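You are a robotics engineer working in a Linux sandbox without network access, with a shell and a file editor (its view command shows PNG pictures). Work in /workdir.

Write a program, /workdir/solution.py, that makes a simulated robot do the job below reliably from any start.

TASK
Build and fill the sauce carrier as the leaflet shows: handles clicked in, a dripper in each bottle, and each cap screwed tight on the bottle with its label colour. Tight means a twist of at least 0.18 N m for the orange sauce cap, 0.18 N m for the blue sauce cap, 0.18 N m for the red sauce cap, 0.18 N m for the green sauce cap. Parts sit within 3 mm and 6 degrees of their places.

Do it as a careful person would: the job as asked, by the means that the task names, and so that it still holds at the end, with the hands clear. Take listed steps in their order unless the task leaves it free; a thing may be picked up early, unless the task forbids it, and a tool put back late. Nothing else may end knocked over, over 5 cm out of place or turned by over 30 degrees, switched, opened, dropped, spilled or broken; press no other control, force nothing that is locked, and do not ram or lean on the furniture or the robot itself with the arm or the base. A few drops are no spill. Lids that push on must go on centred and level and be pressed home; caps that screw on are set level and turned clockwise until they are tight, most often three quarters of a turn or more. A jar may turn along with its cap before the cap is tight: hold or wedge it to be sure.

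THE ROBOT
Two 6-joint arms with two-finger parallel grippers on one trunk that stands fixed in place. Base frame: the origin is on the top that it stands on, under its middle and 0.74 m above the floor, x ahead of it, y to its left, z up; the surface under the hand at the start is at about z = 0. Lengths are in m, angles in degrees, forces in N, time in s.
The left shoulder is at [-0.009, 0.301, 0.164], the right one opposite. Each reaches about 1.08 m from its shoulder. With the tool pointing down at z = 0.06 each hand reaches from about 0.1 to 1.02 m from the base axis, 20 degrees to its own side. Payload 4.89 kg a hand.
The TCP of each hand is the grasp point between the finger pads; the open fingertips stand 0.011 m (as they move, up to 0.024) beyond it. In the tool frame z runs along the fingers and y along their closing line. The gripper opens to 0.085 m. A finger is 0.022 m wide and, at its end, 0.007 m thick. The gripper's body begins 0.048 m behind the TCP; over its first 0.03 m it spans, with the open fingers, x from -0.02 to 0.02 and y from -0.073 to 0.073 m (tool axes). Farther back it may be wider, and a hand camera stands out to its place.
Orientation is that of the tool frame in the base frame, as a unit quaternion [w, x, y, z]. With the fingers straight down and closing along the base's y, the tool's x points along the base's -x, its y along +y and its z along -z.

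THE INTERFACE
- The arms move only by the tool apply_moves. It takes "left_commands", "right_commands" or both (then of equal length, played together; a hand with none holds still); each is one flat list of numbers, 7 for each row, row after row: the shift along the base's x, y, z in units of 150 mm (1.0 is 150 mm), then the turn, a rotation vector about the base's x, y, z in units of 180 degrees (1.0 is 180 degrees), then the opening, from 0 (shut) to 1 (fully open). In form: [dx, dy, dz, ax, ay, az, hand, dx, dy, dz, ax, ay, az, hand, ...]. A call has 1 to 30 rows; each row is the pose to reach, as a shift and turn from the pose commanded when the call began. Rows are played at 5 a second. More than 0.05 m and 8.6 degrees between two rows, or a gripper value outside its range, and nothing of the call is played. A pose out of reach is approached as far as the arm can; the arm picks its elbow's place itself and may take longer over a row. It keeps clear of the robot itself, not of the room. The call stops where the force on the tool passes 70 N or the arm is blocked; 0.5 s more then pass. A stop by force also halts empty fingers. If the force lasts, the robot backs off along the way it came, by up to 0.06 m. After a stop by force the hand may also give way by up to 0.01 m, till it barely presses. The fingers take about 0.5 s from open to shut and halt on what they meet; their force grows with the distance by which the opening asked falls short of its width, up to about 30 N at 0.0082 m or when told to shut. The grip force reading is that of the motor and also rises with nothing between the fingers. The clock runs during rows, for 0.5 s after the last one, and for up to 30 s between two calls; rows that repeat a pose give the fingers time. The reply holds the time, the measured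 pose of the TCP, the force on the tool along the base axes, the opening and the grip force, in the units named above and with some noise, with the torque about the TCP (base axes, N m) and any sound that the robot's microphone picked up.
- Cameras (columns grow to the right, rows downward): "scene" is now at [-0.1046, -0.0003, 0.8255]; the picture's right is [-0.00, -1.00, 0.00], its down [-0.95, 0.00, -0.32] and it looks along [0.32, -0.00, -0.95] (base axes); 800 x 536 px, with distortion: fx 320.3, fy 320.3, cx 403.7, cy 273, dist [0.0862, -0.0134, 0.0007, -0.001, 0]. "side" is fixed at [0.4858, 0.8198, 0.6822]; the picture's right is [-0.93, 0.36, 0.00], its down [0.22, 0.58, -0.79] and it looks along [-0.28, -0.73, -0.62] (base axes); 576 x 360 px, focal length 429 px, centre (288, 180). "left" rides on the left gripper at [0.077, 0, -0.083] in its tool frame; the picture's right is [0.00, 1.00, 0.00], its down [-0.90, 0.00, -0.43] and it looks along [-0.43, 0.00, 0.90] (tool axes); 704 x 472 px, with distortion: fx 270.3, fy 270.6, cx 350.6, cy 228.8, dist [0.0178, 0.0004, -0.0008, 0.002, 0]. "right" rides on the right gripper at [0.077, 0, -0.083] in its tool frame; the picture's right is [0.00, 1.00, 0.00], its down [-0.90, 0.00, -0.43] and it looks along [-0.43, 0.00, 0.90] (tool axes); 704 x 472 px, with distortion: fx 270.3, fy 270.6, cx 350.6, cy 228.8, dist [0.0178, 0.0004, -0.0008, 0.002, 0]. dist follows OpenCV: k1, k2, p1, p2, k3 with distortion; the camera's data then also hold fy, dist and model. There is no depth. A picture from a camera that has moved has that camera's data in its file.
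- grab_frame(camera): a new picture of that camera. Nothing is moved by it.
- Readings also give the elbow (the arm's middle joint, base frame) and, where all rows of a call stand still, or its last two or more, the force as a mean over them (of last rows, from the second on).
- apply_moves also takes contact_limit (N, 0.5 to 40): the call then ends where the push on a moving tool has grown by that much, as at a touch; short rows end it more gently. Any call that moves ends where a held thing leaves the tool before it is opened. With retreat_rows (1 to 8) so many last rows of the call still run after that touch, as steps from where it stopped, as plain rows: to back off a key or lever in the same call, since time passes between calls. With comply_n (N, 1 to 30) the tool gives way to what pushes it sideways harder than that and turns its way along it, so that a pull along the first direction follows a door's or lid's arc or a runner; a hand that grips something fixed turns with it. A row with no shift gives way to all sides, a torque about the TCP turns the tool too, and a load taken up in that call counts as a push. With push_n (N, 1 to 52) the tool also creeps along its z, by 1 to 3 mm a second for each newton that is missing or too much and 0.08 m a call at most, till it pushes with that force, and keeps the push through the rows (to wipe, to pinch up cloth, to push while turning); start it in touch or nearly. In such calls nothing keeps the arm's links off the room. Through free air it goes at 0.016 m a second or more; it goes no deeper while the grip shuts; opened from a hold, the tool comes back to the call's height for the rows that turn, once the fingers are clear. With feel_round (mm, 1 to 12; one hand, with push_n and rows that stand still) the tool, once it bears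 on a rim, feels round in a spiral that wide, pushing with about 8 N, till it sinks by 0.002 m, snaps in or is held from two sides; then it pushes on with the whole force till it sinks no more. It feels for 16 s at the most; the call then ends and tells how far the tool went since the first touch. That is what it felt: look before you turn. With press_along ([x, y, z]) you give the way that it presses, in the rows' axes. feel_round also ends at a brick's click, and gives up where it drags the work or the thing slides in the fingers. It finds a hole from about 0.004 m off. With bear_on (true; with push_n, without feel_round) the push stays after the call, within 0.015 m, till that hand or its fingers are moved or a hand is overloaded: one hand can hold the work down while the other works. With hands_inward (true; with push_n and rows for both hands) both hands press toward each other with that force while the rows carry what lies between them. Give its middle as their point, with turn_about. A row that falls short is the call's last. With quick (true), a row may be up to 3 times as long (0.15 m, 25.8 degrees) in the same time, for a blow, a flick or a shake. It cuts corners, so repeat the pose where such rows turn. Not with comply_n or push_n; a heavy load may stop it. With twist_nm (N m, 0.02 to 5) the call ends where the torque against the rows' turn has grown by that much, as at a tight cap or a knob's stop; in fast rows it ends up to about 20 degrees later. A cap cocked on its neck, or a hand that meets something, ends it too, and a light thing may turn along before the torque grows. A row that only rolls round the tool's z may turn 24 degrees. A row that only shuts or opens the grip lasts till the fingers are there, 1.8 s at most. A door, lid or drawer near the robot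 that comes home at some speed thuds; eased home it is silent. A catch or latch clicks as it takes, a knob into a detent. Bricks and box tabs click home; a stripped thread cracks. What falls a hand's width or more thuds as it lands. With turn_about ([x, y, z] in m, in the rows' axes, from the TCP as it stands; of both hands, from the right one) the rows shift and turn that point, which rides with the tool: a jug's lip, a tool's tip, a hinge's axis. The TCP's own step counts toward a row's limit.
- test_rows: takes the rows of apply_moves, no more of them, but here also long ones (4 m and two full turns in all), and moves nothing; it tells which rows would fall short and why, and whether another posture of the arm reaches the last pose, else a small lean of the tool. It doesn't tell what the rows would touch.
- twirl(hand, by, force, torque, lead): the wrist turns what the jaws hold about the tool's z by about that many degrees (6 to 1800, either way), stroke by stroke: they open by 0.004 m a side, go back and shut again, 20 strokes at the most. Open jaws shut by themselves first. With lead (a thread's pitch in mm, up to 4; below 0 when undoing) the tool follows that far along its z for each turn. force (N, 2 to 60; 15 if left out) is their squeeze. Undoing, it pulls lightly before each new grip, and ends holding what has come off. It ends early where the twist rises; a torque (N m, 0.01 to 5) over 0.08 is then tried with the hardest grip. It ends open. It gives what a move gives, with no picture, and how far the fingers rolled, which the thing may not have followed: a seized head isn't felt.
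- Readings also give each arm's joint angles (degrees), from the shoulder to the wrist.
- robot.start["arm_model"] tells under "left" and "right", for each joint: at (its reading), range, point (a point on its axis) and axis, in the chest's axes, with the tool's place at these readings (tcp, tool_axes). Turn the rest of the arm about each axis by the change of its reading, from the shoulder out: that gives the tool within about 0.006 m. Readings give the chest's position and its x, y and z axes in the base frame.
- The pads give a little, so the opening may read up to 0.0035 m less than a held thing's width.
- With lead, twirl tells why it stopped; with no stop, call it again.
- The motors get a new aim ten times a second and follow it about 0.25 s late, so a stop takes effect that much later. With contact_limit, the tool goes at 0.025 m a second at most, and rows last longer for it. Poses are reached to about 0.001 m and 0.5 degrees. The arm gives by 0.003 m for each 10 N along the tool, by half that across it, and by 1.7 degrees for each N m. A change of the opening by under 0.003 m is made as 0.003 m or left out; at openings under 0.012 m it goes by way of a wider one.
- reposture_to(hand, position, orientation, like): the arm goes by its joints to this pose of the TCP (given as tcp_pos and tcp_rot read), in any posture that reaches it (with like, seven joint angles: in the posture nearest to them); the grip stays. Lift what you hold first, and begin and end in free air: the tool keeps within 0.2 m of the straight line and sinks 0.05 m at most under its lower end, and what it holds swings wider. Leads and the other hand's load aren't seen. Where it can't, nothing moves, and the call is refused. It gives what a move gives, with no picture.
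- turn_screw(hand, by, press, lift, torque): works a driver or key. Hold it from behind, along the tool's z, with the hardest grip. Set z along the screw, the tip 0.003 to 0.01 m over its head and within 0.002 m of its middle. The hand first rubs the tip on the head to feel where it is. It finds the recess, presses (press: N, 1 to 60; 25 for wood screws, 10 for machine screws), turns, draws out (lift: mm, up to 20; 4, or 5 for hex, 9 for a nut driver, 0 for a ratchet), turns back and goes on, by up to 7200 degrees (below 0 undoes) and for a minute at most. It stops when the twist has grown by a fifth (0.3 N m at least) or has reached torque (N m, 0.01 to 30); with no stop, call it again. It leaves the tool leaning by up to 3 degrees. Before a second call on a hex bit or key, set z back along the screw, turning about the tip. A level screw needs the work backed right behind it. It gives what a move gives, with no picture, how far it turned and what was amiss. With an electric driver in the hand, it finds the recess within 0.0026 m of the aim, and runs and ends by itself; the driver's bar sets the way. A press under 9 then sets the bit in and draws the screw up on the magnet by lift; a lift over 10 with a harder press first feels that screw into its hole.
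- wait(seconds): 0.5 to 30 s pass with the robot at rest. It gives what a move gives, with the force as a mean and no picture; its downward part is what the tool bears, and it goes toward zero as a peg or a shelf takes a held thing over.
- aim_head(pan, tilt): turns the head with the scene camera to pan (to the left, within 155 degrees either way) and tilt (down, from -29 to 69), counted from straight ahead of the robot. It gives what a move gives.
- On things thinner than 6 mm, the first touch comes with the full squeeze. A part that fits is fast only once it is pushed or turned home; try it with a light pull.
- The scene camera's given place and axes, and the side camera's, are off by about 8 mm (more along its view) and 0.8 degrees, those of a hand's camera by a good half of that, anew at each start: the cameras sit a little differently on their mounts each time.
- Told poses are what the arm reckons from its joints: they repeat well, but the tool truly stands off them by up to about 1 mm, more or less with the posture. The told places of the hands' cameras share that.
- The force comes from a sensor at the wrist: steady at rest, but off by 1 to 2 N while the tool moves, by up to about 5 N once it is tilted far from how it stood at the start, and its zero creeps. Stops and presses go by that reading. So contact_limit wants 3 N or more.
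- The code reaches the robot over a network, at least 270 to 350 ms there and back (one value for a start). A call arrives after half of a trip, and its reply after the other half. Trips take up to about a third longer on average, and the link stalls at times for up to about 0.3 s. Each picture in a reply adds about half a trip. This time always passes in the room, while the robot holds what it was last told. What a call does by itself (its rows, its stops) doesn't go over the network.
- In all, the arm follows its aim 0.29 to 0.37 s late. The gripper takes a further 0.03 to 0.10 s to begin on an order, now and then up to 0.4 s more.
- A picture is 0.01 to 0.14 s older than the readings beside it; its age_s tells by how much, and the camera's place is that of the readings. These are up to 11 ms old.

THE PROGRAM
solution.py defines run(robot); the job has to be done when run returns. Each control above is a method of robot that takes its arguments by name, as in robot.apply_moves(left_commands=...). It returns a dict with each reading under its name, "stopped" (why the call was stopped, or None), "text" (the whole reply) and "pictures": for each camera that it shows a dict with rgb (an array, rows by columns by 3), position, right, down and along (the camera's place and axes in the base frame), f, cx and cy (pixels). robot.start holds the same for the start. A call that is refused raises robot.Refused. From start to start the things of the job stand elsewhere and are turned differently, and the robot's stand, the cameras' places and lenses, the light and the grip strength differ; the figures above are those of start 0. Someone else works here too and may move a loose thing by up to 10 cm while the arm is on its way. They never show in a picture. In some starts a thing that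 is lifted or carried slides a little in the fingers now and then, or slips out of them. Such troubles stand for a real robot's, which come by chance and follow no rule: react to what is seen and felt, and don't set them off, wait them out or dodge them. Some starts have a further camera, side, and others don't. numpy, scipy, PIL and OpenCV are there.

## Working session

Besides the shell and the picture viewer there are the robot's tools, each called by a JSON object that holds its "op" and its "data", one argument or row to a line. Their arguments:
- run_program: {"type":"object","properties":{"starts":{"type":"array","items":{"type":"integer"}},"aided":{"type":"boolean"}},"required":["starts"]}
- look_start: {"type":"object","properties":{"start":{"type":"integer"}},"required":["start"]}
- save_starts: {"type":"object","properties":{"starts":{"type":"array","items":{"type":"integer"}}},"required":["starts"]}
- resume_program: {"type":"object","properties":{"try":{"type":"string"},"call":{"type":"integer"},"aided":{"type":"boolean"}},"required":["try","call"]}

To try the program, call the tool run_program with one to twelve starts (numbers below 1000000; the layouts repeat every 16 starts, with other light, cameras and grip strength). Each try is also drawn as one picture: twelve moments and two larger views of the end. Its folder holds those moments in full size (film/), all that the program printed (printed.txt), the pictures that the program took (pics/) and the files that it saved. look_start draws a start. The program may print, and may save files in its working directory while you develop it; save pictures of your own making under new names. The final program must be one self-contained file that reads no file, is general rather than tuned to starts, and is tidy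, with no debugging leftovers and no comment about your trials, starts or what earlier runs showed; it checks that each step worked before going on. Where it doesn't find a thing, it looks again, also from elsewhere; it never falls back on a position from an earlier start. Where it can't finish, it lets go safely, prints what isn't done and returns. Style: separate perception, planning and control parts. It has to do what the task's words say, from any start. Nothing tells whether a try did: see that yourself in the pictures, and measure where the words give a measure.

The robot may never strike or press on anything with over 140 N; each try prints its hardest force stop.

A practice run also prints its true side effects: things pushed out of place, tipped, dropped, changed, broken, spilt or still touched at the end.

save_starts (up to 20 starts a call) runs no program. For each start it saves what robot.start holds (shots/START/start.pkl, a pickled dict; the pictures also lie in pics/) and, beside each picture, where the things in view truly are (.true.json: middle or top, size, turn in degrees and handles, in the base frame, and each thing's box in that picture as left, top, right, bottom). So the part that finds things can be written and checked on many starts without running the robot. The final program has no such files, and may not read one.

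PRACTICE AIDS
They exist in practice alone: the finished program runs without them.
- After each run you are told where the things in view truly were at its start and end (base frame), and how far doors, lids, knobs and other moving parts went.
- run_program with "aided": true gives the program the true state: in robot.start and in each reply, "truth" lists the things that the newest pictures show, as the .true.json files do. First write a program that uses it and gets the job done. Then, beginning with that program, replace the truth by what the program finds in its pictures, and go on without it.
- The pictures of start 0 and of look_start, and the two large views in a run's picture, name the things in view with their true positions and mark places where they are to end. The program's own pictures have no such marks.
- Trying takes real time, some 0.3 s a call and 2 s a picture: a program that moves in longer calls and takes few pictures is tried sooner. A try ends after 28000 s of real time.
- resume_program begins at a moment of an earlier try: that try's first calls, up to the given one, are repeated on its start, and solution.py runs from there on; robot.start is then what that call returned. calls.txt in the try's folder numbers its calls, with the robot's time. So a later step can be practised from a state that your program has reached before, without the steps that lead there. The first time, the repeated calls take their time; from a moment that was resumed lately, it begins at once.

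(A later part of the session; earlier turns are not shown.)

```bash
cd /workdir; cat src/f_arm.py src/g_plans.py
```

```text
# ======================================================================================
# Planning: the arms and the room that they need
# ======================================================================================

TOOL_DOWN = turn(Y * np.pi)
CRUISE = 0.42
BERTH = 0.02
TRAVEL_WEIGHTS = np.array([0.6, 1, 1, 0.33, 0.33, 0.2])

# A capsule is a row of seven numbers: two end points and a radius.
CAMERA_POLE = np.array([[0, 0, 0, 0, 0, 0.075, 0.058], [-0.1, 0, 0.11, 0.055, 0, 0.11, 0.033],
                        [-0.01, 0, 0.12, -0.17, 0, 0.85, 0.03]])
HAND_CAPSULES = np.array([[-0.03, 0, -0.1, 0.08, 0, -0.1, 0.036], [0, -0.05, -0.055, 0, 0.05, -0.055, 0.04],
                          [0, -0.04, -0.01, 0, 0.04, -0.01, 0.03]])


class Linkage:
    """One arm, elbow up and wrist outward.

    A posture is the arm's heading, the reach and height of the wrist from the shoulder, and the
    tool's pitch, roll and spin from straight down. The methods take and give stacks of them.
    """

    UPPER_ARM, FOREARM, OFFSET, WRIST, TOOL = 0.425, 0.392, 0.134, 0.1, 0.242
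    LOW = np.array([-168 * DEG, 0.06, -0.1, -100 * DEG, -72 * DEG, -172 * DEG])
    HIGH = np.array([168 * DEG, 0.92, 0.47, 100 * DEG, 72 * DEG, 172 * DEG])
    COLUMN, HOUSING, UPPER, ELBOW, LOWER = range(5)

    def __init__(self, shoulder):
        self.shoulder = np.asarray(shoulder, float)
        self.outward = np.sign(shoulder[1])

    def _angles(self, postures):
        """The upper arm's angle from upright, and the elbow's bend."""
        reach, height, pitch = postures.T[1:4]
        out, up = reach - self.WRIST * np.cos(pitch), height + self.WRIST * np.sin(pitch)
        excess = out ** 2 + up ** 2 - self.UPPER_ARM ** 2 - self.FOREARM ** 2
        bend = np.arccos(np.clip(excess / (2 * self.UPPER_ARM * self.FOREARM), -1, 1))
        lead = np.arctan2(self.FOREARM * np.sin(bend), self.UPPER_ARM + self.FOREARM * np.cos(bend))
        return np.arctan2(out, up) - lead, bend

    def _wrists(self, postures):
        heading, reach, height = postures.T[:3, :, None]
        ahead = np.cos(heading) * X + np.sin(heading) * Y
        aside = self.outward * np.cross(ahead, Z)
        return self.shoulder + reach * ahead + self.OFFSET * aside + height * Z, ahead, aside

    def poses(self, postures):
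        turned = Rotation.from_rotvec(postures[:, :1] * Z) * Rotation.from_euler("YXZ", postures[:, 3:])
        return shift(self._wrists(postures)[0]) @ turn(turned.as_rotvec()) @ TOOL_DOWN @ shift(self.TOOL * Z)

    def postures(self, poses):
        """The nearest posture for each tool pose; `allows` tells whether it is a real one."""
        x, y, z = (poses[:, :3, 3] - self.TOOL * poses[:, :3, 2] - self.shoulder).T
        reach = np.sqrt(np.maximum(x * x + y * y - self.OFFSET ** 2, 0))
        heading = wrapped(np.arctan2(y, x) + self.outward * np.arctan2(self.OFFSET, reach))
        local = turn(-heading[:, None] * Z) @ poses @ TOOL_DOWN
        return np.c_[heading, reach, z, np.arctan2(local[:, 0, 2], local[:, 2, 2]),
                     np.arcsin(np.clip(-local[:, 1, 2], -1, 1)), np.arctan2(local[:, 1, 0], local[:, 1, 1])]

    def allows(self, postures):
        upper, bend = self._angles(postures)
        wrist_bend = upper + bend - postures[:, 3]
        return (np.all((postures >= self.LOW) & (postures <= self.HIGH), axis=1)
                & (np.abs(upper) < 90 * DEG) & (bend > 20 * DEG) & (bend < 160 * DEG)
                & (wrist_bend > -60 * DEG) & (wrist_bend < 265 * DEG))

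    def capsules(self, postures):
        """Column, shoulder housing, upper arm, elbow, forearm and three wrist links, by posture."""
        wrist, ahead, aside = self._wrists(postures)
        upper, pitch = self._angles(postures)[0][:, None], postures[:, 3:4]
        shoulder, tool = self.shoulder + 0 * wrist, self.poses(postures)[:, :3, 2]
        elbow = shoulder + self.UPPER_ARM * (np.sin(upper) * ahead + np.cos(upper) * Z)
        knuckle = wrist - self.WRIST * (np.cos(pitch) * ahead - np.sin(pitch) * Z)
        links = [(shoulder - 0.16 * Z, shoulder + 0.02 * Z, 0.063),
                 (shoulder + 0.038 * aside, shoulder + 0.158 * aside, 0.06),
                 (shoulder + 0.138 * aside, elbow + 0.138 * aside, 0.05),
                 (elbow + 0.027 * aside, elbow + 0.147 * aside, 0.055),
                 (elbow + 0.007 * aside, knuckle - 0.127 * aside, 0.04),
                 (knuckle - 0.147 * aside, knuckle, 0.041), (knuckle, wrist, 0.043),
                 (wrist - 0.02 * tool, wrist + 0.14 * tool, 0.041)]
        return np.stack([np.c_[start, end, np.full(len(end), radius)] for start, end, radius in links], axis=1)


def beads(capsules, count):
    """Spheres (x, y, z, radius) along capsules; the capsules' axis of the array becomes theirs."""
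    first, last = capsules[..., [0, 1, 2, 6]], capsules[..., 3:]
    return np.concatenate(list(np.linspace(first, last, count)), axis=-2)


def capsule_gaps(spheres, capsules):
    """By posture, the least gap between any of its spheres and any of its capsules."""
    axes = capsules[..., None, :, 3:6] - capsules[..., None, :, :3]
    offsets = spheres[..., None, :3] - capsules[..., None, :, :3]
    along = np.clip(np.sum(offsets * axes, axis=-1) / np.sum(axes * axes, axis=-1), 0, 1)
    gaps = length(offsets - along[..., None] * axes) - spheres[..., 3:] - capsules[..., None, :, 6]
    return gaps.min(axis=(1, 2))


def shape_of(capsules):
    shape = Shape()
    for capsule in capsules:
        axis, radius = capsule[3:6] - capsule[:3], capsule[6] / MM
        frame = shift(capsule[:3]) @ turn(Rotation.align_vectors([axis], [Z])[0].as_rotvec())
        shape.lathe([(-0.7 * radius, radius), (length(axis) / MM + 0.7 * radius, radius)], frame)
    return shape


@lru_cache(maxsize=None)
def hand_spheres(width):
    """Spheres that fill the fingers, the palm and the camera's housings, in the tool frame."""
    spheres = []
    for box in hand_shape(width).solids + CAMERA_HOUSINGS.solids:
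        size = box.high - box.low
        counts = np.ceil(size / np.clip(1.4 * size.min(), 0.008, 0.021)).astype(int)
        middles = box.low + (grid(*map(np.arange, counts)) + 0.5) * size / counts
        spheres.append(np.c_[middles, np.full(len(middles), 0.35 * length(size / counts))])
    return np.vstack(spheres)


@dataclass
class Room:
    """What one arm has to keep clear of: things, capsules, and the planes round its work.

    Only the `strip` of the table (from y, to y) is known; elsewhere the hand stays high.
    """
    linkage: Linkage
    things: list
    capsules: np.ndarray
    strip: tuple = (0, 0)
    wall: float = 0.6
    ceiling = 0.68
    unknown_height = 0.27
    robot_berth = 0.031

    def gaps_to_things(self, spheres):
        gaps = np.full(spheres.shape[:-1], 2 * BERTH)
        for thing in self.things:
            shape = thing.kind.shape
            extent = length(shape.bounds.high - shape.middle)
            near = length(spheres[..., :3] - thing.middle) - spheres[..., 3] < extent + gaps
            local = apply(inverse(thing.pose), spheres[near, :3])
            nearer = shape.bounds.distance(local) - spheres[near, 3] < gaps[near]
            near[near] = nearer
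            if nearer.any():
                gaps[near] = np.minimum(gaps[near], shape.distance(local[nearer]) - spheres[near, 3])
        return gaps.min(axis=-1)

    def clearance(self, postures, width, load=np.zeros((0, 3))):
        """By posture, the least gap round the arm, the hand and the points of its load."""
        result = np.full(len(postures), -1.0)
        allowed = self.linkage.allows(postures)
        if not allowed.any():
            return result
        own, poses = self.linkage.capsules(postures[allowed]), self.linkage.poses(postures[allowed])
        held = np.r_[hand_spheres(round(width, 3)), np.c_[load, np.zeros(len(load))]]
        hand = np.dstack([apply(poses, held[:, :3]), np.tile(held[:, 3], (len(poses), 1))])
        front = np.hstack([hand, beads(own[:, Linkage.LOWER + 1:], 5)])
        moving = np.hstack([front, beads(own[:, Linkage.UPPER:Linkage.LOWER + 1], 9)])
        x, y, z, radius = np.moveaxis(front, -1, 0)
        floor = np.where((self.strip[0] < y) & (y < self.strip[1]), 0, self.unknown_height)
        planes = np.min([z - floor, self.wall - x, self.ceiling - z] - radius, axis=(0, 2))
        robot = np.min([capsule_gaps(moving, self.capsules), capsule_gaps(front, own[:, :Linkage.ELBOW]),
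                        capsule_gaps(hand, own[:, [Linkage.LOWER]]) + 0.01], axis=0)
        result[allowed] = np.min([planes, self.gaps_to_things(moving), 3 * (robot - self.robot_berth)], axis=0)
        return result

    def free_headings(self, posture):
        """The range that the arm can swing through before its shoulder housing nears a thing."""
        ends = []
        for limit in Linkage.LOW[0], Linkage.HIGH[0]:
            sweep = np.linspace(posture, np.r_[limit, posture[1:]], 240)
            gaps = self.gaps_to_things(beads(self.linkage.capsules(sweep)[:, [Linkage.HOUSING]], 4))
            ends.append(sweep[np.cumprod(gaps >= min(gaps[0], 0.6 * BERTH)).sum() - 1, 0])
        return ends

    def _waypoints(self, ends, count=160):
        """Postures to pass through: above both ends of a way, and scattered round them."""
        above = [np.r_[end[:2], height, end[3:5] * level, end[5]] for end in ends for level in (1, 0)
                 for height in (end[2] + 0.04, (end[2] + CRUISE) / 2, CRUISE)]
        low, high = ends.min(axis=0) - 0.7, ends.max(axis=0) + 0.7
        low[1:5], high[1:5] = (0.22, 0.3, 0, 0), (0.65, CRUISE + 0.01, 0, 0)
        return np.r_[np.unique(np.round(above, 3), axis=0), np.random.default_rng(0).uniform(low, high, (count, 6))]

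    def route(self, start, goal, width, load=np.zeros((0, 3))):
        """The postures to go through from start to goal, or None if no free way is found.

        The way keeps a full berth, but for its ends, which may be in tight places.
        """
        ends = np.array([start, goal])
        end_gaps = self.clearance(ends, width, load)
        extra = self._waypoints(ends)
        low, high = self.free_headings(start) + np.array([-3, 3]) * DEG
        if not low < goal[0] < high:
            return None
        extra[:, 0] = np.clip(extra[:, 0], low, high)
        nodes = np.r_[ends, extra[self.clearance(extra, width, load) > min(BERTH, end_gaps.max())]]

        @lru_cache(maxsize=None)
        def is_free(a, b):
            way = np.linspace(nodes[a], nodes[b], int(costs[a, b] / 0.014))
            from_ends = cdist(way * TRAVEL_WEIGHTS, ends * TRAVEL_WEIGHTS)
            needed = np.minimum((end_gaps - 1.5 * MM + np.maximum(from_ends - 0.06, 0) / 6).min(axis=1), BERTH)
            return all(np.all(self.clearance(way[first::4], width, load) >= needed[first::4])
                       for first in (2, 0, 1, 3))

        costs = cdist(nodes * TRAVEL_WEIGHTS, nodes * TRAVEL_WEIGHTS) + 0.1
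        for _ in range(500):
            totals, previous = dijkstra(costs, indices=1, return_predecessors=True)
            if np.isinf(totals[0]):
                break
            path = [0]
            while path[-1] != 1:
                path.append(previous[path[-1]])
            blocked = next((leg for leg in zip(path, path[1:]) if not is_free(*sorted(leg))), None)
            if blocked is None:
                return nodes[path[1:]]
            costs[blocked] = costs[blocked[::-1]] = 0
        return None


# ======================================================================================
# Planning: the steps, and which hand does them how
# ======================================================================================

STAND_OFF = 0.07
LIFT = 0.06
HOVER = 0.022
FINGER_PLAY = 0.014
CAP_GRIP = 0.006


@dataclass(frozen=True)
class Seat:
    """Where the leaflet puts a part in the base's frame, and how deep it slides in (mm, degrees)."""
    kind: Kind
    place: tuple
    depth: float
    yaw: float = 0.0
    sauce: str = ""

    def __str__(self):
        return f"{self.sauce} {self.kind.name}".strip()

    def pose_on(self, base_pose):
        return base_pose @ standing(np.array(self.place) * MM, self.yaw * DEG)

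    def takes(self, thing):
        return thing.kind is self.kind and thing.state == LOOSE and thing.sauce in ("", self.sauce)


CELLS = tuple(zip(SAUCES, (-85.5, -28.5, 28.5, 85.5)))
LEAFLET_STEPS = ([Seat(SLAT, (0, y, 12), 60) for y in (-30.65, 30.65)],
                 [Seat(DIVIDER, (x, 0, 12), 55, yaw=90) for x in (0, -57, 57)],
                 [Seat(BOTTLE, (x, 0, 12), 60, sauce=sauce) for sauce, x in CELLS],
                 [Seat(DRIPPER, (x, 0, 145), 9, sauce=sauce) for sauce, x in CELLS],
                 [Seat(CAP, (x, 0, 146), 21, sauce=sauce) for sauce, x in CELLS],
                 [Seat(HANDLE, (x, 0, 53), 19) for x in (-128.4, 128.4)])
SEATS = [seat for step in LEAFLET_STEPS for seat in step]


@lru_cache(maxsize=None)
def grips_of(kind):
    """The pinch of each grip, and the tool's poses in the part's frame by grip and spin."""
    pinches, grips = [], []
    for pinch in kind.pinches:
        across = np.arctan2(-pinch.closing[0], pinch.closing[1])
        for lean in sorted({sign * lean for lean in pinch.leans for sign in (1, -1)}):
            grip = (standing(np.array(pinch.point) * MM, across) @ TOOL_DOWN @ turn(Y * lean * DEG)
                    @ shift(Z * (pinch.bite * MM - fingertip(pinch.width * MM))))
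            pinches.append(pinch)
            grips.append(turn(np.outer(kind.spins, Z * DEG)) @ grip)
    return pinches, np.array(grips)


@dataclass
class Transfer:
    """One hand takes a part by `grip` and sets it down at `goal @ spin`."""
    side: str
    pinch: Pinch
    grip: np.ndarray
    goal: np.ndarray
    spin: np.ndarray
    cost: float


class Planner:
    """Chooses hands, grips, viewpoints and ways. `posture_of(side)` tells where an arm is now."""

    def __init__(self, scene, linkages, posture_of):
        self.scene, self.linkages, self.posture_of = scene, linkages, posture_of

    def room(self, side, other_parked=True):
        """The room for one arm, with the other arm parked or where it is now."""
        other = OTHER[side]
        posture = (self.parking(other) if other_parked else self.posture_of(other))[None]
        hand = apply(self.linkages[other].poses(posture)[0], HAND_CAPSULES[:, :6].reshape(-1, 3))
        capsules = np.r_[CAMERA_POLE, self.linkages[other].capsules(posture)[0],
                         np.c_[hand.reshape(-1, 6), HAND_CAPSULES[:, 6]]]
        room = Room(self.linkages[side], self.obstacles(), capsules)
        for leaflet in self.scene.all_of(LEAFLET):
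            room.strip, room.wall = leaflet.middle[1] + np.array([-0.8, 0.8]), leaflet.corners[:, 0].max() + 0.03
        return room

    def obstacles(self, *without):
        return [thing for thing in self.scene.things if thing.state != HELD and thing not in without]

    def free_headings(self, side):
        return Room(self.linkages[side], self.obstacles(), CAMERA_POLE).free_headings(self.posture_of(side))

    def parking(self, side):
        """The posture in which an arm is least in the other's way."""
        heading = np.clip(self.linkages[side].outward * 150 * DEG, *self.free_headings(side))
        return np.array([heading, 0.36, CRUISE, 0, 0, 0])

    def station_costs(self, side, poses, lines):
        """The cost of working at each tool pose, and the postures there; infinite where it can't.

        Each of the `lines` is (things, opening, function): the function gives poses that the
        tool must be able to pass too.
        """
        linkage, (low, high) = self.linkages[side], self.free_headings(side)
        postures, gaps = linkage.postures(poses), np.full(len(poses), 0.012)
        room = self.room(side)
        for room.things, opening, passes in lines:
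            for share in 0, 1, 0.3, 0.6:
                alive = gaps > MM
                if alive.any():
                    passed = linkage.postures(passes(poses[alive], share))
                    same_turn = np.abs(passed - postures[alive]).max(axis=1) < 1
                    usable = same_turn & (low <= passed[:, 0]) & (passed[:, 0] <= high)
                    gaps[alive] = np.minimum(gaps[alive], room.clearance(passed, opening)) * usable
        tilts = np.arccos(np.clip(-poses[:, 2, 2], -1, 1))
        return np.where(gaps > MM, 1.5 * tilts + 30 * (0.012 - gaps), np.inf), postures

    def holds(self, side, kind, pose, rise, things, fitting):
        """The costs and postures, by grip and spin, of holding a part at this pose."""
        pinches, grips = grips_of(kind)
        costs, postures = np.full(grips.shape[:2], np.inf), np.zeros(grips.shape[:2] + (6,))
        for pinch in kind.pinches[:1] if fitting else kind.pinches:
            chosen = np.array([[other is pinch] for other in pinches]) & (np.abs((pose @ grips)[..., 2, 1]) < 0.1)
            if chosen.any():
                costs[chosen], postures[chosen] = self.station_costs(side, pose @ grips[chosen], [
                    (things + [Thing(kind, pose)], pinch.width * MM + FINGER_PLAY,
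                     lambda poses, share: backed_off(poses, share * STAND_OFF)),
                    (things, pinch.width * MM, lambda poses, share: raised(poses, share * rise))])
        return costs, postures

    def _best_transfer(self, kind, picks, places, goal):
        pinches, grips = grips_of(kind)
        options = []
        for side in picks.keys() & places.keys():
            (pick_costs, starts), (place_costs, ends) = picks[side], places[side]
            travel = (length((starts - self.posture_of(side)) * TRAVEL_WEIGHTS)[:, :, None]
                      + length((starts[:, :, None] - ends[:, None]) * TRAVEL_WEIGHTS))
            costs = pick_costs[:, :, None] + 1.2 * place_costs[:, None] + 0.12 * travel
            grip, first, last = np.unravel_index(np.argmin(costs), costs.shape)
            options.append(Transfer(side, pinches[grip], grips[grip, first], goal,
                                    grips[grip, last] @ inverse(grips[grip, first]), costs.min()))
        return min((option for option in options if option.cost < np.inf), key=lambda o: o.cost, default=None)

    def _able_hands(self, kind, pose, rise, things, fitting=False):
        holds = {side: self.holds(side, kind, pose, rise, things, fitting) for side in SIDES}
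        return {side: hold for side, hold in holds.items() if hold[0].min() < np.inf}

    def transfer(self, thing, goal, rise):
        """How to bring a part to its goal, or to a spot from where that can be done; else None."""
        kind, things = thing.kind, self.obstacles(thing)
        picks = self._able_hands(kind, thing.pose, LIFT, things)
        places = self._able_hands(kind, goal, rise, things, fitting=True) if picks else {}
        direct = self._best_transfer(kind, picks, places, goal)
        if direct or not places or not kind.is_round:
            return direct
        for steps in range(1, len(kind.rests) + 1):
            for spot in self.free_spots(thing, (thing.middle + goal[:3, 3]) / 2, kind.resting_poses[steps - 1]):
                first_leg = self._relay(kind, picks, places, things, spot, kind.resting_poses[:steps])
                if first_leg:
                    return first_leg
        return None

    def _relay(self, kind, picks, places, things, spot, rests):
        """The first move of a way on which the part is set down on the spot in these rests, last first."""
        for yaw in np.arange(1 if rests[0][2, 2] > 0.99 else 8) * 45 * DEG:
            pose = standing(spot, yaw) @ rests[0]
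            stops = self._able_hands(kind, pose, LIFT, things)
            if self._best_transfer(kind, stops, places, None):
                first_leg = (self._relay(kind, picks, stops, things, spot, rests[1:]) if len(rests) > 1
                             else self._best_transfer(kind, picks, stops, pose))
                if first_leg:
                    return first_leg
        return None

    def free_spots(self, thing, near, rest):
        """Spots on the bare table or a tray with room for a part in this rest, the nearest first."""
        sides = [linkage.shoulder[1] for linkage in self.linkages.values()]
        spots = grid(np.arange(0.05, 0.46, 0.05), np.arange(min(sides), max(sides), 0.05), [0])
        spots[:, 2] = self.scene.floor_at(spots)
        girth = length(apply(rest, thing.kind.shape.corners)[:, :2]).max() + 0.012
        probes = spots[:, None] + np.vstack([circle(24) * girth * share for share in np.linspace(0, 1, 8)]) + 5 * MM * Z
        free = capsule_gaps(np.c_[spots, spots[:, 2] + girth][:, None], CAMERA_POLE) > BERTH
        for other in self.obstacles(thing):
            free &= other.distance(probes).min(axis=1) > 4 * MM
        spots = spots[free]
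        return spots[np.argsort(length(spots - near))[:30]]

    def turning(self, top):
        """The hand and the range of postures for turning a cap with its top at this point, or None."""
        options = []
        for side, linkage in self.linkages.items():
            postures = np.repeat(linkage.postures((shift(top + CAP_GRIP * Z) @ TOOL_DOWN)[None]), 35, axis=0)
            postures[:, 5] = np.linspace(165, -165, 35) * DEG
            costs, _ = self.station_costs(side, linkage.poses(postures), [
                (self.obstacles(), CAP_WIDTH + FINGER_PLAY, lambda poses, share: backed_off(poses, share * STAND_OFF))])
            for able, run in itertools.groupby(zip(costs < np.inf, postures), key=lambda pair: pair[0]):
                run = np.array([posture for _, posture in run])
                if able and len(run) > 9:
                    travel = length((run[0] - self.posture_of(side)) * TRAVEL_WEIGHTS)
                    options.append((travel - 0.1 * len(run), side, run))
        return min(options, key=lambda option: option[0])[1:] if options else None

    def pressing(self, handle):
        """The hand and tool pose for pressing on a handle's grip with shut fingers, or None."""
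        top = handle.pose @ shift(HANDLE.shape.bounds.high * Z)
        poses = np.array([top @ turn(Z * spin) @ TOOL_DOWN @ turn(Y * lean) @ shift(-fingertip(0) * Z)
                          for spin, lean in grid((0, 90, 180, 270), (0, 12, -12)) * DEG])
        lines = [(self.obstacles(handle), 0, lambda poses, share: backed_off(poses, share * STAND_OFF))]
        options = [(cost + 0.12 * length((posture - self.posture_of(side)) * TRAVEL_WEIGHTS), side, pose)
                   for side in SIDES for cost, posture, pose in zip(*self.station_costs(side, poses, lines), poses)]
        cost, side, pose = min(options, key=lambda option: option[0])
        return (side, pose) if cost < np.inf else None

    def can_finish_on(self, base_pose):
        """Whether the caps and handles, which need the most room, can be fitted with the base about here."""
        return all(self._with_filled_base(shift(error) @ base_pose).can_finish() for error in circle(3) * 5 * MM)

    def _with_filled_base(self, base_pose):
        """A planner for the time when the bottles stand in the base, and both arms face it."""
        scene = Scene()
        scene.things = self.scene.all_of(LEAFLET, HANDLE, *TRAYS) + [Thing(BASE, base_pose)]
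        scene.things += [Thing(seat.kind, seat.pose_on(base_pose)) for seat in SEATS if seat.kind in (BOTTLE, CAP)]
        return Planner(scene, self.linkages, lambda side: self.linkages[side].postures((base_pose @ TOOL_DOWN)[None])[0])

    def can_finish(self):
        seats, base = LEAFLET_STEPS[-1], self.scene.all_of(BASE)[0]
        return (all(self.turning(cap.top) for cap in self.scene.all_of(CAP))
                and all(self.transfer(handle, seat.pose_on(base.pose), seat.depth * MM + HOVER)
                        for handle in self.scene.all_of(HANDLE) for seat in seats))

    def base_shift(self, base):
        """The smallest slide of the base that brings all its seats within reach, or None."""
        things = self.obstacles(base)
        steps = grid(*[np.arange(-90, 91, 15) * MM] * 2, [0], [0], [0], np.arange(-60, 61, 12) * DEG)
        picks = self._able_hands(BASE, base.pose, 0, things)
        for step in steps[np.argsort(length(steps * [1, 1, 0, 0, 0, 0.09]))]:
            way = np.array([nudged(base.pose, step * share) for share in (1, 0.7, 0.4)])
            swept = apply(way, BASE.shape.points[::5])
            if all(thing.distance(swept).min() > 6 * MM for thing in things) and self.can_finish_on(way[0]):
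                slide = self._best_transfer(BASE, picks, self._able_hands(BASE, way[0], 0, things), way[0])
                if slide and slide.spin[0, 0] > 0:
                    return slide
        return None

    def viewpoints(self, target, nearest, earlier_eyes):
        """The (side, posture) pairs for a look at the target, the best first."""
        poses = np.array([standing(target, yaw) @ turn(Y * tilt) @ backed_off(TOOL_DOWN, distance) for
                          yaw, tilt, distance in grid(np.arange(12) * 30 * DEG, np.arange(-2, 3) * 18 * DEG,
                                                      nearest + np.array([0, 0.08, 0.15]))])
        poses = poses[poses[:, 2, 3] > 0.92 * nearest]
        eyes = (poses @ NOMINAL_MOUNT)[:, :3, 3]
        spots = target + np.r_[0.02 * circle(3), 0.09 * circle(5)]
        rays = np.linspace(eyes[:, None], spots, 12)[2:-1].transpose(1, 2, 0, 3)
        rays = np.concatenate([rays, 0 * rays[..., :1]], axis=-1)
        novelty = sum(np.exp(-(length(eyes - eye) / 0.09) ** 2) for eye in earlier_eyes)
        options = []
        for side in SIDES:
            room = self.room(side)
            costs, postures = self.station_costs(side, poses, [(room.things, FULLY_OPEN, lambda poses, _: poses)])
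            own = self.linkages[side].capsules(postures)[:, :Linkage.ELBOW]
            hidden = np.mean([np.min([capsule_gaps(ray, own), capsule_gaps(ray, room.capsules),
                                      room.gaps_to_things(ray)], axis=0) < 0.005
                              for ray in rays.swapaxes(0, 1)], axis=0)
            costs = (0.3 * costs + 2 * hidden + novelty + 3 * length(eyes - target)
                     + 0.4 * length((postures - self.posture_of(side)) * TRAVEL_WEIGHTS))
            options += [(cost, side, posture) for cost, posture in zip(costs, postures) if cost < np.inf]
        return [option[1:] for option in sorted(options, key=lambda option: option[0])]

    def next_target(self, kinds, looks):
        """The spot where missing things most likely are, given the (view, target) looks so far."""
        spots = grid(np.arange(-0.15, 0.5, 0.04), np.arange(-0.6, 1.1, 0.04), [0.02])
        known = self.scene.all_of(*FIXTURES)
        anchors = [thing.middle for thing in known] or [np.array([0.3, 0.2, 0])]
        odds = np.exp(-cdist(spots, anchors).min(axis=1) / 0.3)
        sweep = 0.25
        if set(kinds) & set(FIXTURES):
            sweep = 0.14
            odds *= np.exp(-((spots[:, 0] - 0.38) / 0.2) ** 2)
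            for thing in self.scene.sure_of(*FIXTURES):
                odds *= np.clip(thing.distance(spots) / 0.12, 0.02, 1)
        for middle, radius in (haunt for kind in kinds for haunt in self.scene.haunts(kind)):
            odds += 20 * np.exp(-(length(spots - middle) / (radius + 0.05)) ** 2)
        for view, target in looks:
            apart = length(spots - target)
            odds *= 1 - 0.9 * view.shows(spots) * np.exp(-(apart / sweep) ** 4)
            odds *= 1 - 0.6 * np.exp(-(apart / 0.08) ** 2)
        return spots[np.argmax(odds)]
```

```bash
cd /workdir; cat src/d_vision.py
```

```text
# ======================================================================================
# Perception: pictures, and fitting a shape's edges to them
# ======================================================================================

NOMINAL_MOUNT = shift([0.077, 0, -0.083]) @ turn(Y * -25.5 * DEG) @ turn(Z * 90 * DEG)

# Ranges of hue (degrees), saturation and brightness (relative to the picture's).
COLOUR_RANGES = {
    "walnut": ((-25, 30), (0.10, 0.62), (0.2, 0.95)),
    "slate": ((130, 260), (0.02, 0.42), (0.5, 1.6)),
    "white": ((0, 360), (0, 0.32), (0.72, 9)),
    "wood": ((18, 44), (0.25, 0.9), (0.45, 1.7)),
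    "orange": ((15, 38), (0.2, 0.92), (0.5, 9)),
    "red": ((-15, 21), (0.4, 1), (0.35, 9)),
    "green": ((43, 165), (0.16, 1), (0.3, 9)),
    "blue": ((200, 245), (0.3, 1), (0.25, 9)),
}


def sample(image, pixels, method=cv2.INTER_LINEAR):
    """Reads an image at any array of (column, row) positions; outside it reads zero."""
    count = pixels[..., 0].size
    padded = np.zeros((count // 1024 + 1, 1024, 2), np.float32)
    padded.reshape(-1, 2)[:count] = pixels.reshape(-1, 2)
    values = cv2.remap(image, padded, None, method).reshape(padded.size // 2, -1)
    return values[:count].reshape(pixels.shape[:-1] + image.shape[2:])


def trust_in(contrast):
    return contrast ** 2 / (contrast ** 2 + 0.04 ** 2)


class Picture:
    """What a camera delivered: its lens, and the edges and colours in the image."""

    def __init__(self, frame):
        self.focal = np.array([frame["f"], frame.get("fy", frame["f"])])
        self.centre = np.array([frame["cx"], frame["cy"]])
        self.distortion = np.asarray(frame.get("dist", np.zeros(5)), float)
        self.rgb = cv2.GaussianBlur(np.asarray(frame["rgb"], np.float32), (0, 0), 0.7)
        self.size = np.array(self.rgb.shape[1::-1])
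        self.slopes = [cv2.Scharr(self.rgb, -1, *order, scale=1 / 32) for order in ((1, 0), (0, 1))]
        self.level = cv2.GaussianBlur(self.rgb.mean(axis=2), (0, 0), 4) + 40

    def pixels_of(self, local):
        """Projects points that are given in the camera's frame."""
        depth = np.maximum(local[..., 2], 0.005)
        x, y = local[..., 0] / depth, local[..., 1] / depth
        k1, k2, p1, p2, _ = self.distortion
        r2 = np.minimum(x * x + y * y, 3.5)
        scale = 1 + k1 * r2 + k2 * r2 * r2 + np.clip(2 * p1 * y + 2 * p2 * x, -0.1, 0.1)
        return np.stack([x * scale + p2 * r2, y * scale + p1 * r2], -1) * self.focal + self.centre

    def edge_strength(self, pixels, normals):
        """The change of colour per pixel across and along the given edges."""
        dx, dy = (sample(slope, pixels, cv2.INTER_CUBIC) for slope in self.slopes)
        nx, ny = normals[..., :1], normals[..., 1:]
        return length(dx * nx + dy * ny), length(dy * nx - dx * ny)

    def edges(self):
        """The pixels on edges, with the edges' directions and how far they are trusted."""
        dx, dy = self.slopes
        xx, xy, yy = (np.einsum("ijk,ijk->ij", *pair) for pair in ((dx, dx), (dx, dy), (dy, dy)))
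        contrast = np.sqrt(np.hypot(xx - yy, 2 * xy)) / self.level
        strong = contrast > 0.015
        pixels = np.argwhere(strong)[:, ::-1]
        angles = 0.5 * np.arctan2(2 * xy[strong], (xx - yy)[strong])
        across = np.c_[np.cos(angles), np.sin(angles)]
        peak = contrast[strong] >= np.maximum(sample(contrast, pixels + across),
                                              sample(contrast, pixels - across))
        return pixels[peak], angles[peak] + np.pi / 2, trust_in(contrast[strong][peak])

    @cached_property
    def nearness(self):
        """How near an edge lies, by coarseness (0 to 3), direction (0 to 7), row and column."""
        pixels, angles, trust = self.edges()
        maps = np.zeros((4, 8, *self.size[::-1]), np.uint8)
        for index in range(8):
            lines = np.zeros(self.size[::-1], np.float32)
            apart = np.abs(wrapped(2 * angles - index * np.pi / 4)) / 2
            lines[pixels[:, 1], pixels[:, 0]] = trust * np.clip(2 - apart / (15 * DEG), 0, 1)
            fine = cv2.convertScaleAbs(cv2.GaussianBlur(lines, (0, 0), 1.6), alpha=4 * 255)
            for coarseness, size in enumerate((1, 3, 7, 15)):
                maps[coarseness, index] = cv2.dilate(fine, np.ones((size, size), np.uint8))
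        return maps

    def rough_support(self, points, tangents, poses_in_camera, coarseness=0):
        """How well edges back up each outline point (columns) in each of many poses (rows)."""
        pixels = self.pixels_of(apply(poses_in_camera, points))
        along = self.pixels_of(apply(poses_in_camera, points + MM * tangents)) - pixels
        direction = np.round(np.arctan2(along[..., 1], along[..., 0]) * 8 / np.pi).astype(int) % 8
        column, row = np.moveaxis(np.clip(np.round(pixels), 0, self.size - 1).astype(int), -1, 0)
        return self.nearness[coarseness, direction, row, column] / 255, pixels

    @cached_property
    def colour_masks(self):
        hue, saturation, value = cv2.split(cv2.cvtColor(self.rgb, cv2.COLOR_RGB2HSV))
        value /= np.percentile(value[::4, ::4], 70)
        return {name: ((hue - h0) % 360 <= h1 - h0) & (s0 <= saturation) & (saturation <= s1)
                & (v0 <= value) & (value <= v1)
                for name, ((h0, h1), (s0, s1), (v0, v1)) in COLOUR_RANGES.items()}

    def has_colour(self, colours, pixels):
        mask = np.any([self.colour_masks[colour] for colour in colours], axis=0)
        return sample(mask.astype(np.uint8), pixels, cv2.INTER_NEAREST) > 0


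@dataclass
class View:
    """A picture, its camera's pose, and the (shape, pose) pairs known to be in the way."""
    picture: Picture
    pose: np.ndarray
    screens: tuple = ()

    @property
    def eye(self):
        return self.pose[:3, 3]

    def past(self, things):
        """The same view, with these things in the way too."""
        screens = [(thing.kind.shape, thing.pose) for thing in things]
        return View(self.picture, self.pose, (*self.screens, *screens))

    def project(self, points):
        return self.picture.pixels_of(apply(inverse(self.pose), points))

    def shows(self, points, border=3):
        """Which points lie inside the picture and behind none of its screens."""
        pixels = self.project(points)
        seen = np.all((pixels >= border) & (pixels < self.picture.size - border), axis=-1)
        seen &= (points - self.eye) @ self.pose[:3, 2] > 0.02
        short_of_points = points + 2.5 * MM * unit(self.eye - points)
        for shape, pose in self.screens:
            back = inverse(pose)
            seen[seen] = ~shape.hides(apply(back, self.eye), apply(back, short_of_points[seen]), MM)
        return seen

    @cached_property
    def open_pixels(self):
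        """A map of the pixels that no screen covers, for quick tests. Flat screens don't count."""
        mask = np.ones(self.picture.size[::-1], np.uint8)
        for shape, pose in self.screens:
            for corners in (apply(pose, solid.corners) for solid in shape.solids):
                if corners[:, 2].max() > 0.025 and ((corners - self.eye) @ self.pose[:3, 2]).max() > 0:
                    pixels = np.clip(self.project(corners), -2e4, 2e4).astype(np.int32)
                    cv2.fillConvexPoly(mask, cv2.convexHull(pixels), 0)
        return mask

    def share(self, values, pixels, least=0.6):
        """The mean of each row's values at open pixels; it fades as fewer than `least` are open."""
        seen = sample(self.open_pixels, pixels, cv2.INTER_NEAREST)
        return (values * seen).mean(axis=-1) / np.maximum(seen.mean(axis=-1), least)


class EdgeMatch:
    """The edges that one view shows near the outline of one shape."""

    STEP = 0.5

    def __init__(self, view, shape, pose, spread_px):
        points, tangents = shape.outline(apply(inverse(pose), view.eye))
        seen = view.shows(apply(pose, points))
        self.picture, self.points, self.spread = view.picture, points[seen], spread_px
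        self.in_sight = seen.mean()
        self.pixels = view.project(apply(pose, self.points))
        along = view.project(apply(pose, self.points + tangents[seen] * shape.spacing)) - self.pixels
        self.weights = np.minimum(length(along) / 3, 1)
        self.normals = unit(along[:, ::-1] * [-1, 1])
        reach = np.ceil(2.5 * spread_px) + 1
        steps = np.arange(-reach, reach + self.STEP, self.STEP)
        probes = self.pixels[:, None] + steps[:, None] * self.normals[:, None]
        across, beside = view.picture.edge_strength(probes, self.normals[:, None])
        before, here, after = across[:, :-2], across[:, 1:-1], across[:, 2:]
        peak = (here > before) & (here >= after) & (here > 2 * beside[:, 1:-1])
        bend = np.where(peak, before - 2 * here + after, -1)
        self.offsets = steps[1:-1] + peak * self.STEP * 0.5 * (before - after) / bend
        self.trust = trust_in(peak * here / sample(view.picture.level, self.pixels)[:, None])

    def moved(self, pose_in_camera):
        """How far each outline point moves across its edge if the shape has this pose."""
        pixels = self.picture.pixels_of(apply(pose_in_camera, self.points))
        return np.sum((pixels - self.pixels) * self.normals, axis=1)

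    def pull(self, moved=0.0):
        """For each point: how far the likely edge lies off, and how well it is supported."""
        gaps = self.offsets - np.reshape(moved, (-1, 1))
        likelihood = self.trust * np.exp(-0.5 * (gaps / self.spread) ** 2)
        sharp = likelihood ** 2
        return (sharp * gaps).sum(axis=1) / (sharp.sum(axis=1) + 1e-12), likelihood.max(axis=1)

    @property
    def mean_support(self):
        return self.weights @ self.pull()[1] / (self.weights.sum() + 1)

    @property
    def support(self):
        return support_of([self])


def support_of(matches):
    """The share of the outlines in sight that lies on edges, in the direction where it is least."""
    whole, backed = np.eye(2), np.zeros((2, 2))
    for match in matches:
        weighted = match.normals.T * match.weights
        whole += weighted @ match.normals
        backed += weighted * match.pull()[1] @ match.normals
    return np.linalg.eigvals(np.linalg.solve(whole, backed)).real.min()


def fit_edges(pairs, poses_in_camera, sigmas, spreads_px=(4, 2, 1.2, 0.8)):
    """Finds the parameters that lay the shapes' outlines onto the edges in their views.

    `pairs` lists (view, shape); `poses_in_camera(parameters)` gives a pose for each pair;
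    `sigmas` tells how far each parameter is expected to stray from zero.
    """
    sigmas = np.asarray(sigmas, float)
    free = np.diag(sigmas)[sigmas > 0]
    state = np.zeros(len(free))
    for spread in spreads_px:
        matches = [EdgeMatch(view, shape, view.pose @ pose, spread)
                   for (view, shape), pose in zip(pairs, poses_in_camera(state @ free))]
        probes = [poses_in_camera(state @ free + 0.01 * direction) for direction in free]
        slopes = [np.stack([match.moved(probe[index]) / 0.01 for probe in probes], axis=1)
                  for index, match in enumerate(matches)]
        step = np.zeros(len(free))
        for _ in range(6):
            normal, gradient = np.eye(len(free)), -(state + step)
            for match, slope in zip(matches, slopes):
                gaps, support = match.pull(slope @ step)
                weights = match.weights * support / (support + 0.3)
                normal += slope.T @ (slope * weights[:, None])
                gradient += slope.T @ (gaps * weights)
            step += np.linalg.solve(normal, gradient)
        state += step
    return state @ free


def measure_mount(pictures):
    """Finds where a hand's camera sits on the tool, from the open fingers in its pictures."""
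    offsets = grid(np.arange(-12, 12.1, 1.2), np.arange(-12, 12.1, 1.2), np.arange(-24, 24.1, 2))
    mounts = NOMINAL_MOUNT @ shift(offsets * MM)
    sketch = OPEN_FINGERS.points[::2], OPEN_FINGERS.tangents[::2]
    support = sum(picture.rough_support(*sketch, inverse(mounts))[0].mean(axis=1) for picture in pictures)
    pairs = [(View(picture, np.eye(4)), OPEN_FINGERS) for picture in pictures]
    fits = []
    for rough in mounts[np.argsort(-support)[:5]]:
        step = fit_edges(pairs, lambda step: [inverse(nudged(rough, step))] * len(pairs),
                         [2 * MM] * 3 + [0.5 * DEG] * 3)
        fits.append(nudged(rough, step))
    return max(fits, key=lambda fit: sum(EdgeMatch(*pair, inverse(fit), 1).mean_support for pair in pairs))
```

```bash
cd /workdir; cat src/e_finding.py
```

```text
# ======================================================================================
# Perception: finding things and keeping track of them
# ======================================================================================

CLOSE_SUPPORT = 0.33
QUICK_SEARCH, THOROUGH_SEARCH = 1.2e5, 2e6


@lru_cache(maxsize=None)
def sketch_of(shape, direction):
    """About eighty outline points and their tangents, as seen from this direction."""
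    points, tangents = shape.outline(shape.middle + 0.35 * unit(np.array(direction, float)))
    chosen = np.unique(np.linspace(0, len(points) - 1, 80).astype(int))
    return points[chosen], tangents[chosen]


def colour_share(view, kind, colours, poses):
    pixels = view.project(apply(poses, kind.skin * MM))
    return view.share(view.picture.has_colour(colours, pixels), pixels)


def rough_scores(view, kind, colours, poses, coarseness):
    """How well colours and edges agree with a thing in each of the poses."""
    scores = colour_share(view, kind, colours, poses)
    scores[scores < 0.55] = 0
    eyes = apply(inverse(poses), [view.eye])[:, 0]
    directions = np.round(3 * unit(eyes - kind.shape.middle))
    for direction in np.unique(directions[scores > 0], axis=0):
        alike = np.all(directions == direction, axis=1) & (scores > 0)
        scores[alike] *= view.share(*view.picture.rough_support(
            *sketch_of(kind.shape, tuple(direction)), inverse(view.pose) @ poses[alike], coarseness))
    return scores


def likely_poses(view, kind, colours, rest, area, floor_at, effort):
    """Searches an area (middle, radius), coarse to fine, for things in one resting pose.

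    The best poses come first. None come if it would take more than `effort` trials.
    """
    radius = length(apply(rest, kind.shape.corners)[:, :2]).max()
    on_end = abs(rest[2, 2]) > 0.99
    coarsest = int(np.clip(np.round(np.log2(radius / 0.02)), 1, 3))
    step = 2 * MM * 2 ** coarsest
    yaws = np.arange(0, 2 * np.pi / (len(kind.spins) if on_end else 1), step / radius)
    turns = not (kind.is_round and on_end)
    span = step * np.arange(-(area[1] // step), area[1] // step + 1)
    places = grid(span, span, [0]) + area[0] * [1, 1, 0]
    places = places[length(places - view.eye) < kind.sight]
    around = np.r_[0.2 * circle(4), 0.6 * circle(6)] * radius + apply(rest, kind.skin * MM)[:, 2].mean() * Z
    pixels = view.project(places[:, None] + around)
    places = places[view.share(view.picture.has_colour(colours, pixels), pixels) > 0]
    states = (places[:, None] + np.outer(yaws if turns else [0], Z)).reshape(-1, 3)
    for coarseness in range(coarsest, -1, -1):
        if not 0 < len(states) < effort:
            return np.zeros((0, 4, 4))
        poses = standing(np.c_[states[:, :2], floor_at(states)], states[:, 2]) @ rest
        scores = np.concatenate([rough_scores(view, kind, colours, poses[first:first + 20000], coarseness)
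                                 for first in range(0, len(poses), 20000)])
        kept = np.argsort(-scores)[:min(1000, np.sum(scores > 0.33 * kind.least_support[0]))]
        halves = np.array([-0.5, 0.5]) * MM * 2 ** coarseness
        states = (states[kept, None] + grid(halves, halves, halves / radius if turns else [0])).reshape(-1, 3)
    return poses[kept]


def distinct(poses, points, gap, count):
    """The first few poses that put the points at least `gap` from where the earlier ones do."""
    chosen = []
    while len(poses) and len(chosen) < count:
        chosen.append(poses[0])
        poses = poses[length(apply(poses, points) - apply(poses[0], points)).max(axis=1) > gap]
    return chosen


def tint_of(view, points):
    """The logarithms of red over green and of green over blue at these points."""
    levels = np.log(sample(view.picture.rgb, view.project(points)) + 10)
    return np.median(-np.diff(levels, axis=1), axis=0)


def sighting(view, kind, pose, expected=False):
    """The thing that the view shows at about this pose, or None. Less will do where it is expected."""
    lying = bool(abs(pose[2, 2]) < 0.99)
    least_support = kind.least_support[lying] * (0.72 if expected else 1)
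    yaw_sigma = 3 * DEG if lying or not kind.is_round else 0
    to_camera = inverse(view.pose)
    pose = nudged(pose, fit_edges([(view, kind.shape)], lambda step: [to_camera @ nudged(pose, step)],
                                  [5 * MM, 5 * MM, 0, 0, 0, yaw_sigma], (2.5, 1.4, 0.8)))
    match = EdgeMatch(view, kind.shape, pose, 1)
    skin = apply(pose, kind.skin * MM)
    skin = skin[view.shows(skin)]
    if (match.support < least_support or match.in_sight < kind.least_in_sight or len(skin) < 2
            or view.picture.has_colour(kind.colours, view.project(skin)).mean() < 0.5):
        return None
    return Thing(kind, pose, tint_of(view, skin), match.support, match.weights.sum())


def best_sighting(view, kind, poses):
    seen = [sighting(view, kind, pose) for pose in poses]
    return max(filter(None, seen), key=lambda thing: thing.support, default=None)


def fit_together(views, things, motion, sigma, spreads_px):
    """Refines the level motion that lays the things, as one body, onto the edges in their views.

    Gives the support and the motion.
    """
    pivot = shift(things[0].middle)
    turns = not (things[0].kind.is_round and things[0].upright)

    def moved(step):
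        return nudged(pivot, step) @ inverse(pivot) @ motion

    pairs = [(view, thing.kind.shape) for view, thing in zip(views, things)]
    motion = moved(fit_edges(pairs, lambda step: inverse(views[0].pose) @ moved(step) @ [t.pose for t in things],
                             sigma * np.array([1, 1, 0, 0, 0, 10 * turns]), spreads_px))
    return support_of([EdgeMatch(*pair, motion @ thing.pose, 1.2) for pair, thing in zip(pairs, things)]), motion


def pose_in_hand(view, kind, tool_pose, expected):
    """The held part's pose in the tool frame, as the hand's camera shows it.

    The part may have slid down or tilted between the pads. Either has to show clearly.
    """
    shape = kind.shape if kind.shape.cones else kind.shape.crosswise
    to_camera, pads = inverse(view.pose) @ tool_pose, shift(0.018 * Z)

    def slipped(slip):
        return nudged(pads, slip) @ inverse(pads) @ expected

    def fitted(slide, tilt):
        slip = np.r_[-slide * tool_pose[2, :3], tilt * Y]
        step = fit_edges([(view, shape)], lambda step: [to_camera @ slipped(slip + step)],
                         [0.25 * MM, 0.4 * MM, 0.4 * MM, 0, 1.5 * DEG, 0], (2, 1.2))
        support = EdgeMatch(view, shape, tool_pose @ slipped(slip + step), 1).mean_support
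        if tilt or abs(step[4]) > 2.5 * DEG:
            slip[4] += step[4]
        return support - 0.14 * bool(slide) - 0.18 * bool(tilt), slip

    fits = [fitted(slide, 0) for slide in np.arange(0, 18, 1.5) * MM]
    fits += [fitted(0, sign * tilt) for tilt in np.arange(4, 21, 4) * DEG for sign in (1, -1)]
    return slipped(max(fits, key=lambda fit: fit[0])[1])


def face_plate_forward(view, base):
    """Turns the base's pose so that its brass plate is on its -y side. False if no plate shows."""
    plate = grid(np.linspace(-35, 35, 9), (-43, -40), [13]) * MM
    strips = [apply(base.pose, plate * [1, sign, 1]) for sign in (1, -1)]
    front, back = (np.median(sample(view.picture.rgb, view.project(strip))[:, 1]) for strip in strips)
    if back > front:
        base.pose = base.pose @ turn(np.pi * Z)
    return min(view.shows(strip).mean() for strip in strips) > 0.8 and max(front, back) > 1.2 * min(front, back)


class Scene:
    """What is known of the things on the table. `phantoms` are sightings that a grasp belied."""

    def __init__(self):
        self.things, self.phantoms = [], []

    def all_of(self, *kinds):
        return [thing for thing in self.things if thing.kind in kinds]

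    def sure_of(self, *kinds):
        return [thing for thing in self.all_of(*kinds) if not thing.doubted]

    def besides(self, *things):
        return [thing for thing in self.things if not thing.doubted and thing not in things]

    def riders_of(self, carrier):
        return [thing for thing in self.things if thing.carrier is carrier]

    def missing(self, *kinds):
        return [kind for kind in kinds if len(self.sure_of(kind)) < kind.count]

    def lacking(self, *kinds):
        """The missing kinds that hold up the work: where parts are all alike, one at hand will do."""
        return [kind for kind in self.missing(*kinds)
                if kind.tints or not any(thing.state == LOOSE for thing in self.sure_of(kind))]

    def floor_at(self, places):
        heights = np.zeros(len(places))
        for tray in self.all_of(*TRAYS):
            local = apply(inverse(tray.pose), places * [1, 1, 0] + TRAY_FLOOR * Z)
            heights[tray.kind.shape.bounds.distance(local) < 0] = TRAY_FLOOR
        return heights

    def move(self, thing, pose):
        """Notes a thing's new pose. What it carries goes along with it."""
        for rider in self.riders_of(thing):
            self.move(rider, pose @ inverse(thing.pose) @ rider.pose)
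        thing.pose = pose

    def sockets_for(self, kind):
        """The poses of the tray's sockets for this kind that hold nothing known."""
        poses = [tray.pose @ standing([x * MM, y * MM, TRAY_FLOOR], yaw * DEG)
                 for tray in self.all_of(kind.tray) for x, y, yaw in kind.sockets]
        return [pose for pose in poses if not any(map(Thing(kind, pose).overlaps, self.sure_of(kind)))]

    def haunts(self, kind):
        """The areas (middle, radius) where missing things of this kind are most likely."""
        return ([(thing.middle, 0.13) for thing in self.all_of(kind) if thing.doubted]
                + [(tray.middle, 0.16) for tray in self.all_of(kind.tray)])

    def update(self, view, widen=0.0):
        """Checks the loose things that the view should show, and searches it for missing ones."""
        for kind in KINDS:
            for thing in self.all_of(kind):
                if thing.state == LOOSE and not thing.carrier:
                    self.check(view, thing)
            self._tell_sauces_apart(kind)
            if self.missing(kind):
                self._seek(view, kind, widen)

    def check(self, view, thing):
        """Corrects the pose of a thing that stands free, or marks it as doubted."""
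        view, kind = view.past(self.besides(thing)), thing.kind
        distance = length(thing.middle - view.eye)
        in_sight = EdgeMatch(view, kind.shape, thing.pose, 1).in_sight if distance < kind.sight else 0
        if in_sight < kind.least_in_sight:
            return
        sunk = (kind in PARTS) * (self.floor_at(thing.middle[None])[0] - thing.corners[:, 2].min())
        seen = sighting(view, kind, raised(thing.pose, sunk), expected=not thing.doubted)
        if seen is None:
            thing.doubted |= kind in PARTS and distance < 0.8 * kind.sight and in_sight > kind.least_in_sight + 0.15
            return
        if abs(sunk) > MM or seen.extent * seen.support > 0.85 * thing.extent * thing.support:
            self.move(thing, seen.pose)
            thing.tint, thing.extent, thing.support = seen.tint, seen.extent, seen.support
        thing.doubted = False

    def measure(self, view, thing):
        """Corrects a thing's pose from a close look. False if it is not there.

        Parts that sit snugly in a carrier have many edges that look alike, so they and the
        carrier are first fitted as one.
        """
        whole = thing.carrier if thing.carrier and thing.kind.sockets else thing
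        group = [whole] + [rider for rider in self.riders_of(whole) if rider.kind.sockets and not rider.doubted]
        views = [view.past(self.besides(member)) for member in group]
        fits = [fit_together(views, group, shift(offset), 4 * MM, (2.5, 1.4, 0.8))
                for offset in np.r_[[0 * Z], circle(4) * 3 * MM]]
        support, motion = max(fits, key=lambda fit: fit[0] - 10 * length(apply(fit[1], thing.middle) - thing.middle))
        own_support, own_motion = fit_together([view.past(self.besides(thing))], [thing], motion, 0.5 * MM, (1.2, 0.8))
        if (support if thing is whole else own_support) < CLOSE_SUPPORT:
            thing.doubted = thing.state == LOOSE and not self.riders_of(thing)
            return False
        own_pose = own_motion @ thing.pose
        self.move(whole, motion @ whole.pose)
        self.move(thing, own_pose)
        thing.doubted = False
        return True

    def refer_to(self, view, carrier):
        """Measures a carrier anew, leaving the things that stand loosely in it where they were seen."""
        loose = [(rider, rider.pose) for rider in self.riders_of(carrier) if not rider.kind.sockets]
        self.measure(view, carrier)
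        for rider, pose in loose:
            self.move(rider, pose)

    def disbelieve(self, thing):
        """Notes that the fingers found nothing where this thing was seen."""
        self.phantoms.append(Thing(thing.kind, thing.pose))
        thing.doubted = True

    def _seek(self, view, kind, widen):
        for socket in self.sockets_for(kind):
            seen = sighting(view.past(self.besides()), kind, socket, expected=True)
            if seen and length(seen.pose[:3, 3] - socket[:3, 3]) < 5 * MM:
                seen.pose, seen.carrier = socket, self.all_of(kind.tray)[0]
                self._add(seen)
        if widen or not kind.sockets or any(thing.doubted for thing in self.all_of(kind)):
            for middle, radius in self.haunts(kind):
                self._search(view, kind, (middle, radius + widen), THOROUGH_SEARCH)
        if kind.tray is None:
            self._search(view, kind, (view.eye, kind.sight), THOROUGH_SEARCH if widen else QUICK_SEARCH)
        if not self.missing(*TRAYS) and not self.all_of(LEAFLET):
            corners = np.vstack([tray.corners for tray in self.all_of(*TRAYS)])
            behind_trays = [corners[:, 0].max() + 0.015, (corners[:, 1].min() + corners[:, 1].max()) / 2, 0]
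            self.things.append(Thing(LEAFLET, shift(behind_trays)))

    def _search(self, view, kind, area, effort):
        floor_at = self.floor_at if kind in PARTS else lambda places: np.zeros(len(places))
        found = {thing.sauce for thing in self.sure_of(kind)}
        palettes = [([colour for colour, sauce in zip(kind.colours, SAUCES) if sauce not in found], effort)]
        palettes += [([colour], effort / 5) for colour, sauce in zip(kind.colours, SAUCES) if sauce in found]
        for rest, (colours, trials) in itertools.product(kind.resting_poses, palettes):
            if not self.missing(kind):
                return
            clear_view = view.past(self.besides())
            poses = likely_poses(clear_view, kind, colours, rest, area, floor_at, trials)
            seen = []
            for spot in distinct(poses, [kind.shape.middle], 0.02, kind.count + 2):
                nearby = poses[length(apply(poses - spot, [kind.shape.middle])[:, 0]) <= 0.02]
                tries = distinct(nearby, kind.shape.bounds.corners, 4 * MM, 3)
                seen.append(best_sighting(clear_view, kind, tries))
            for thing in sorted(filter(None, seen), key=lambda thing: -thing.support):
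                if kind is not BASE or face_plate_forward(clear_view, thing):
                    self._add(thing)

    def _add(self, new):
        rivals = self.besides() if new.kind in PARTS else self.sure_of(*FIXTURES)
        if (not self.missing(new.kind) or any(new.overlaps(thing) for thing in rivals if thing is not new.carrier)
                or sum(old.kind is new.kind and length(old.middle - new.middle) < 0.008 for old in self.phantoms) > 1):
            return
        alike = self.all_of(new.kind)
        stale = [thing for thing in alike if thing.doubted]
        if len(alike) == new.kind.count or any(new.overlaps(thing) for thing in stale):
            old = min(stale, key=lambda thing: length(thing.middle - new.middle))
            self.move(old, new.pose)
            vars(old).update(vars(new))
        else:
            self.things.append(new)
        self._tell_sauces_apart(new.kind)

    def _tell_sauces_apart(self, kind):
        things = self.sure_of(kind)
        if kind.tints and things:
            unlike = cdist([thing.tint for thing in things], kind.tints, "sqeuclidean")
            for row, column in zip(*linear_sum_assignment(unlike)):
                things[row].sauce = SAUCES[column]
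```

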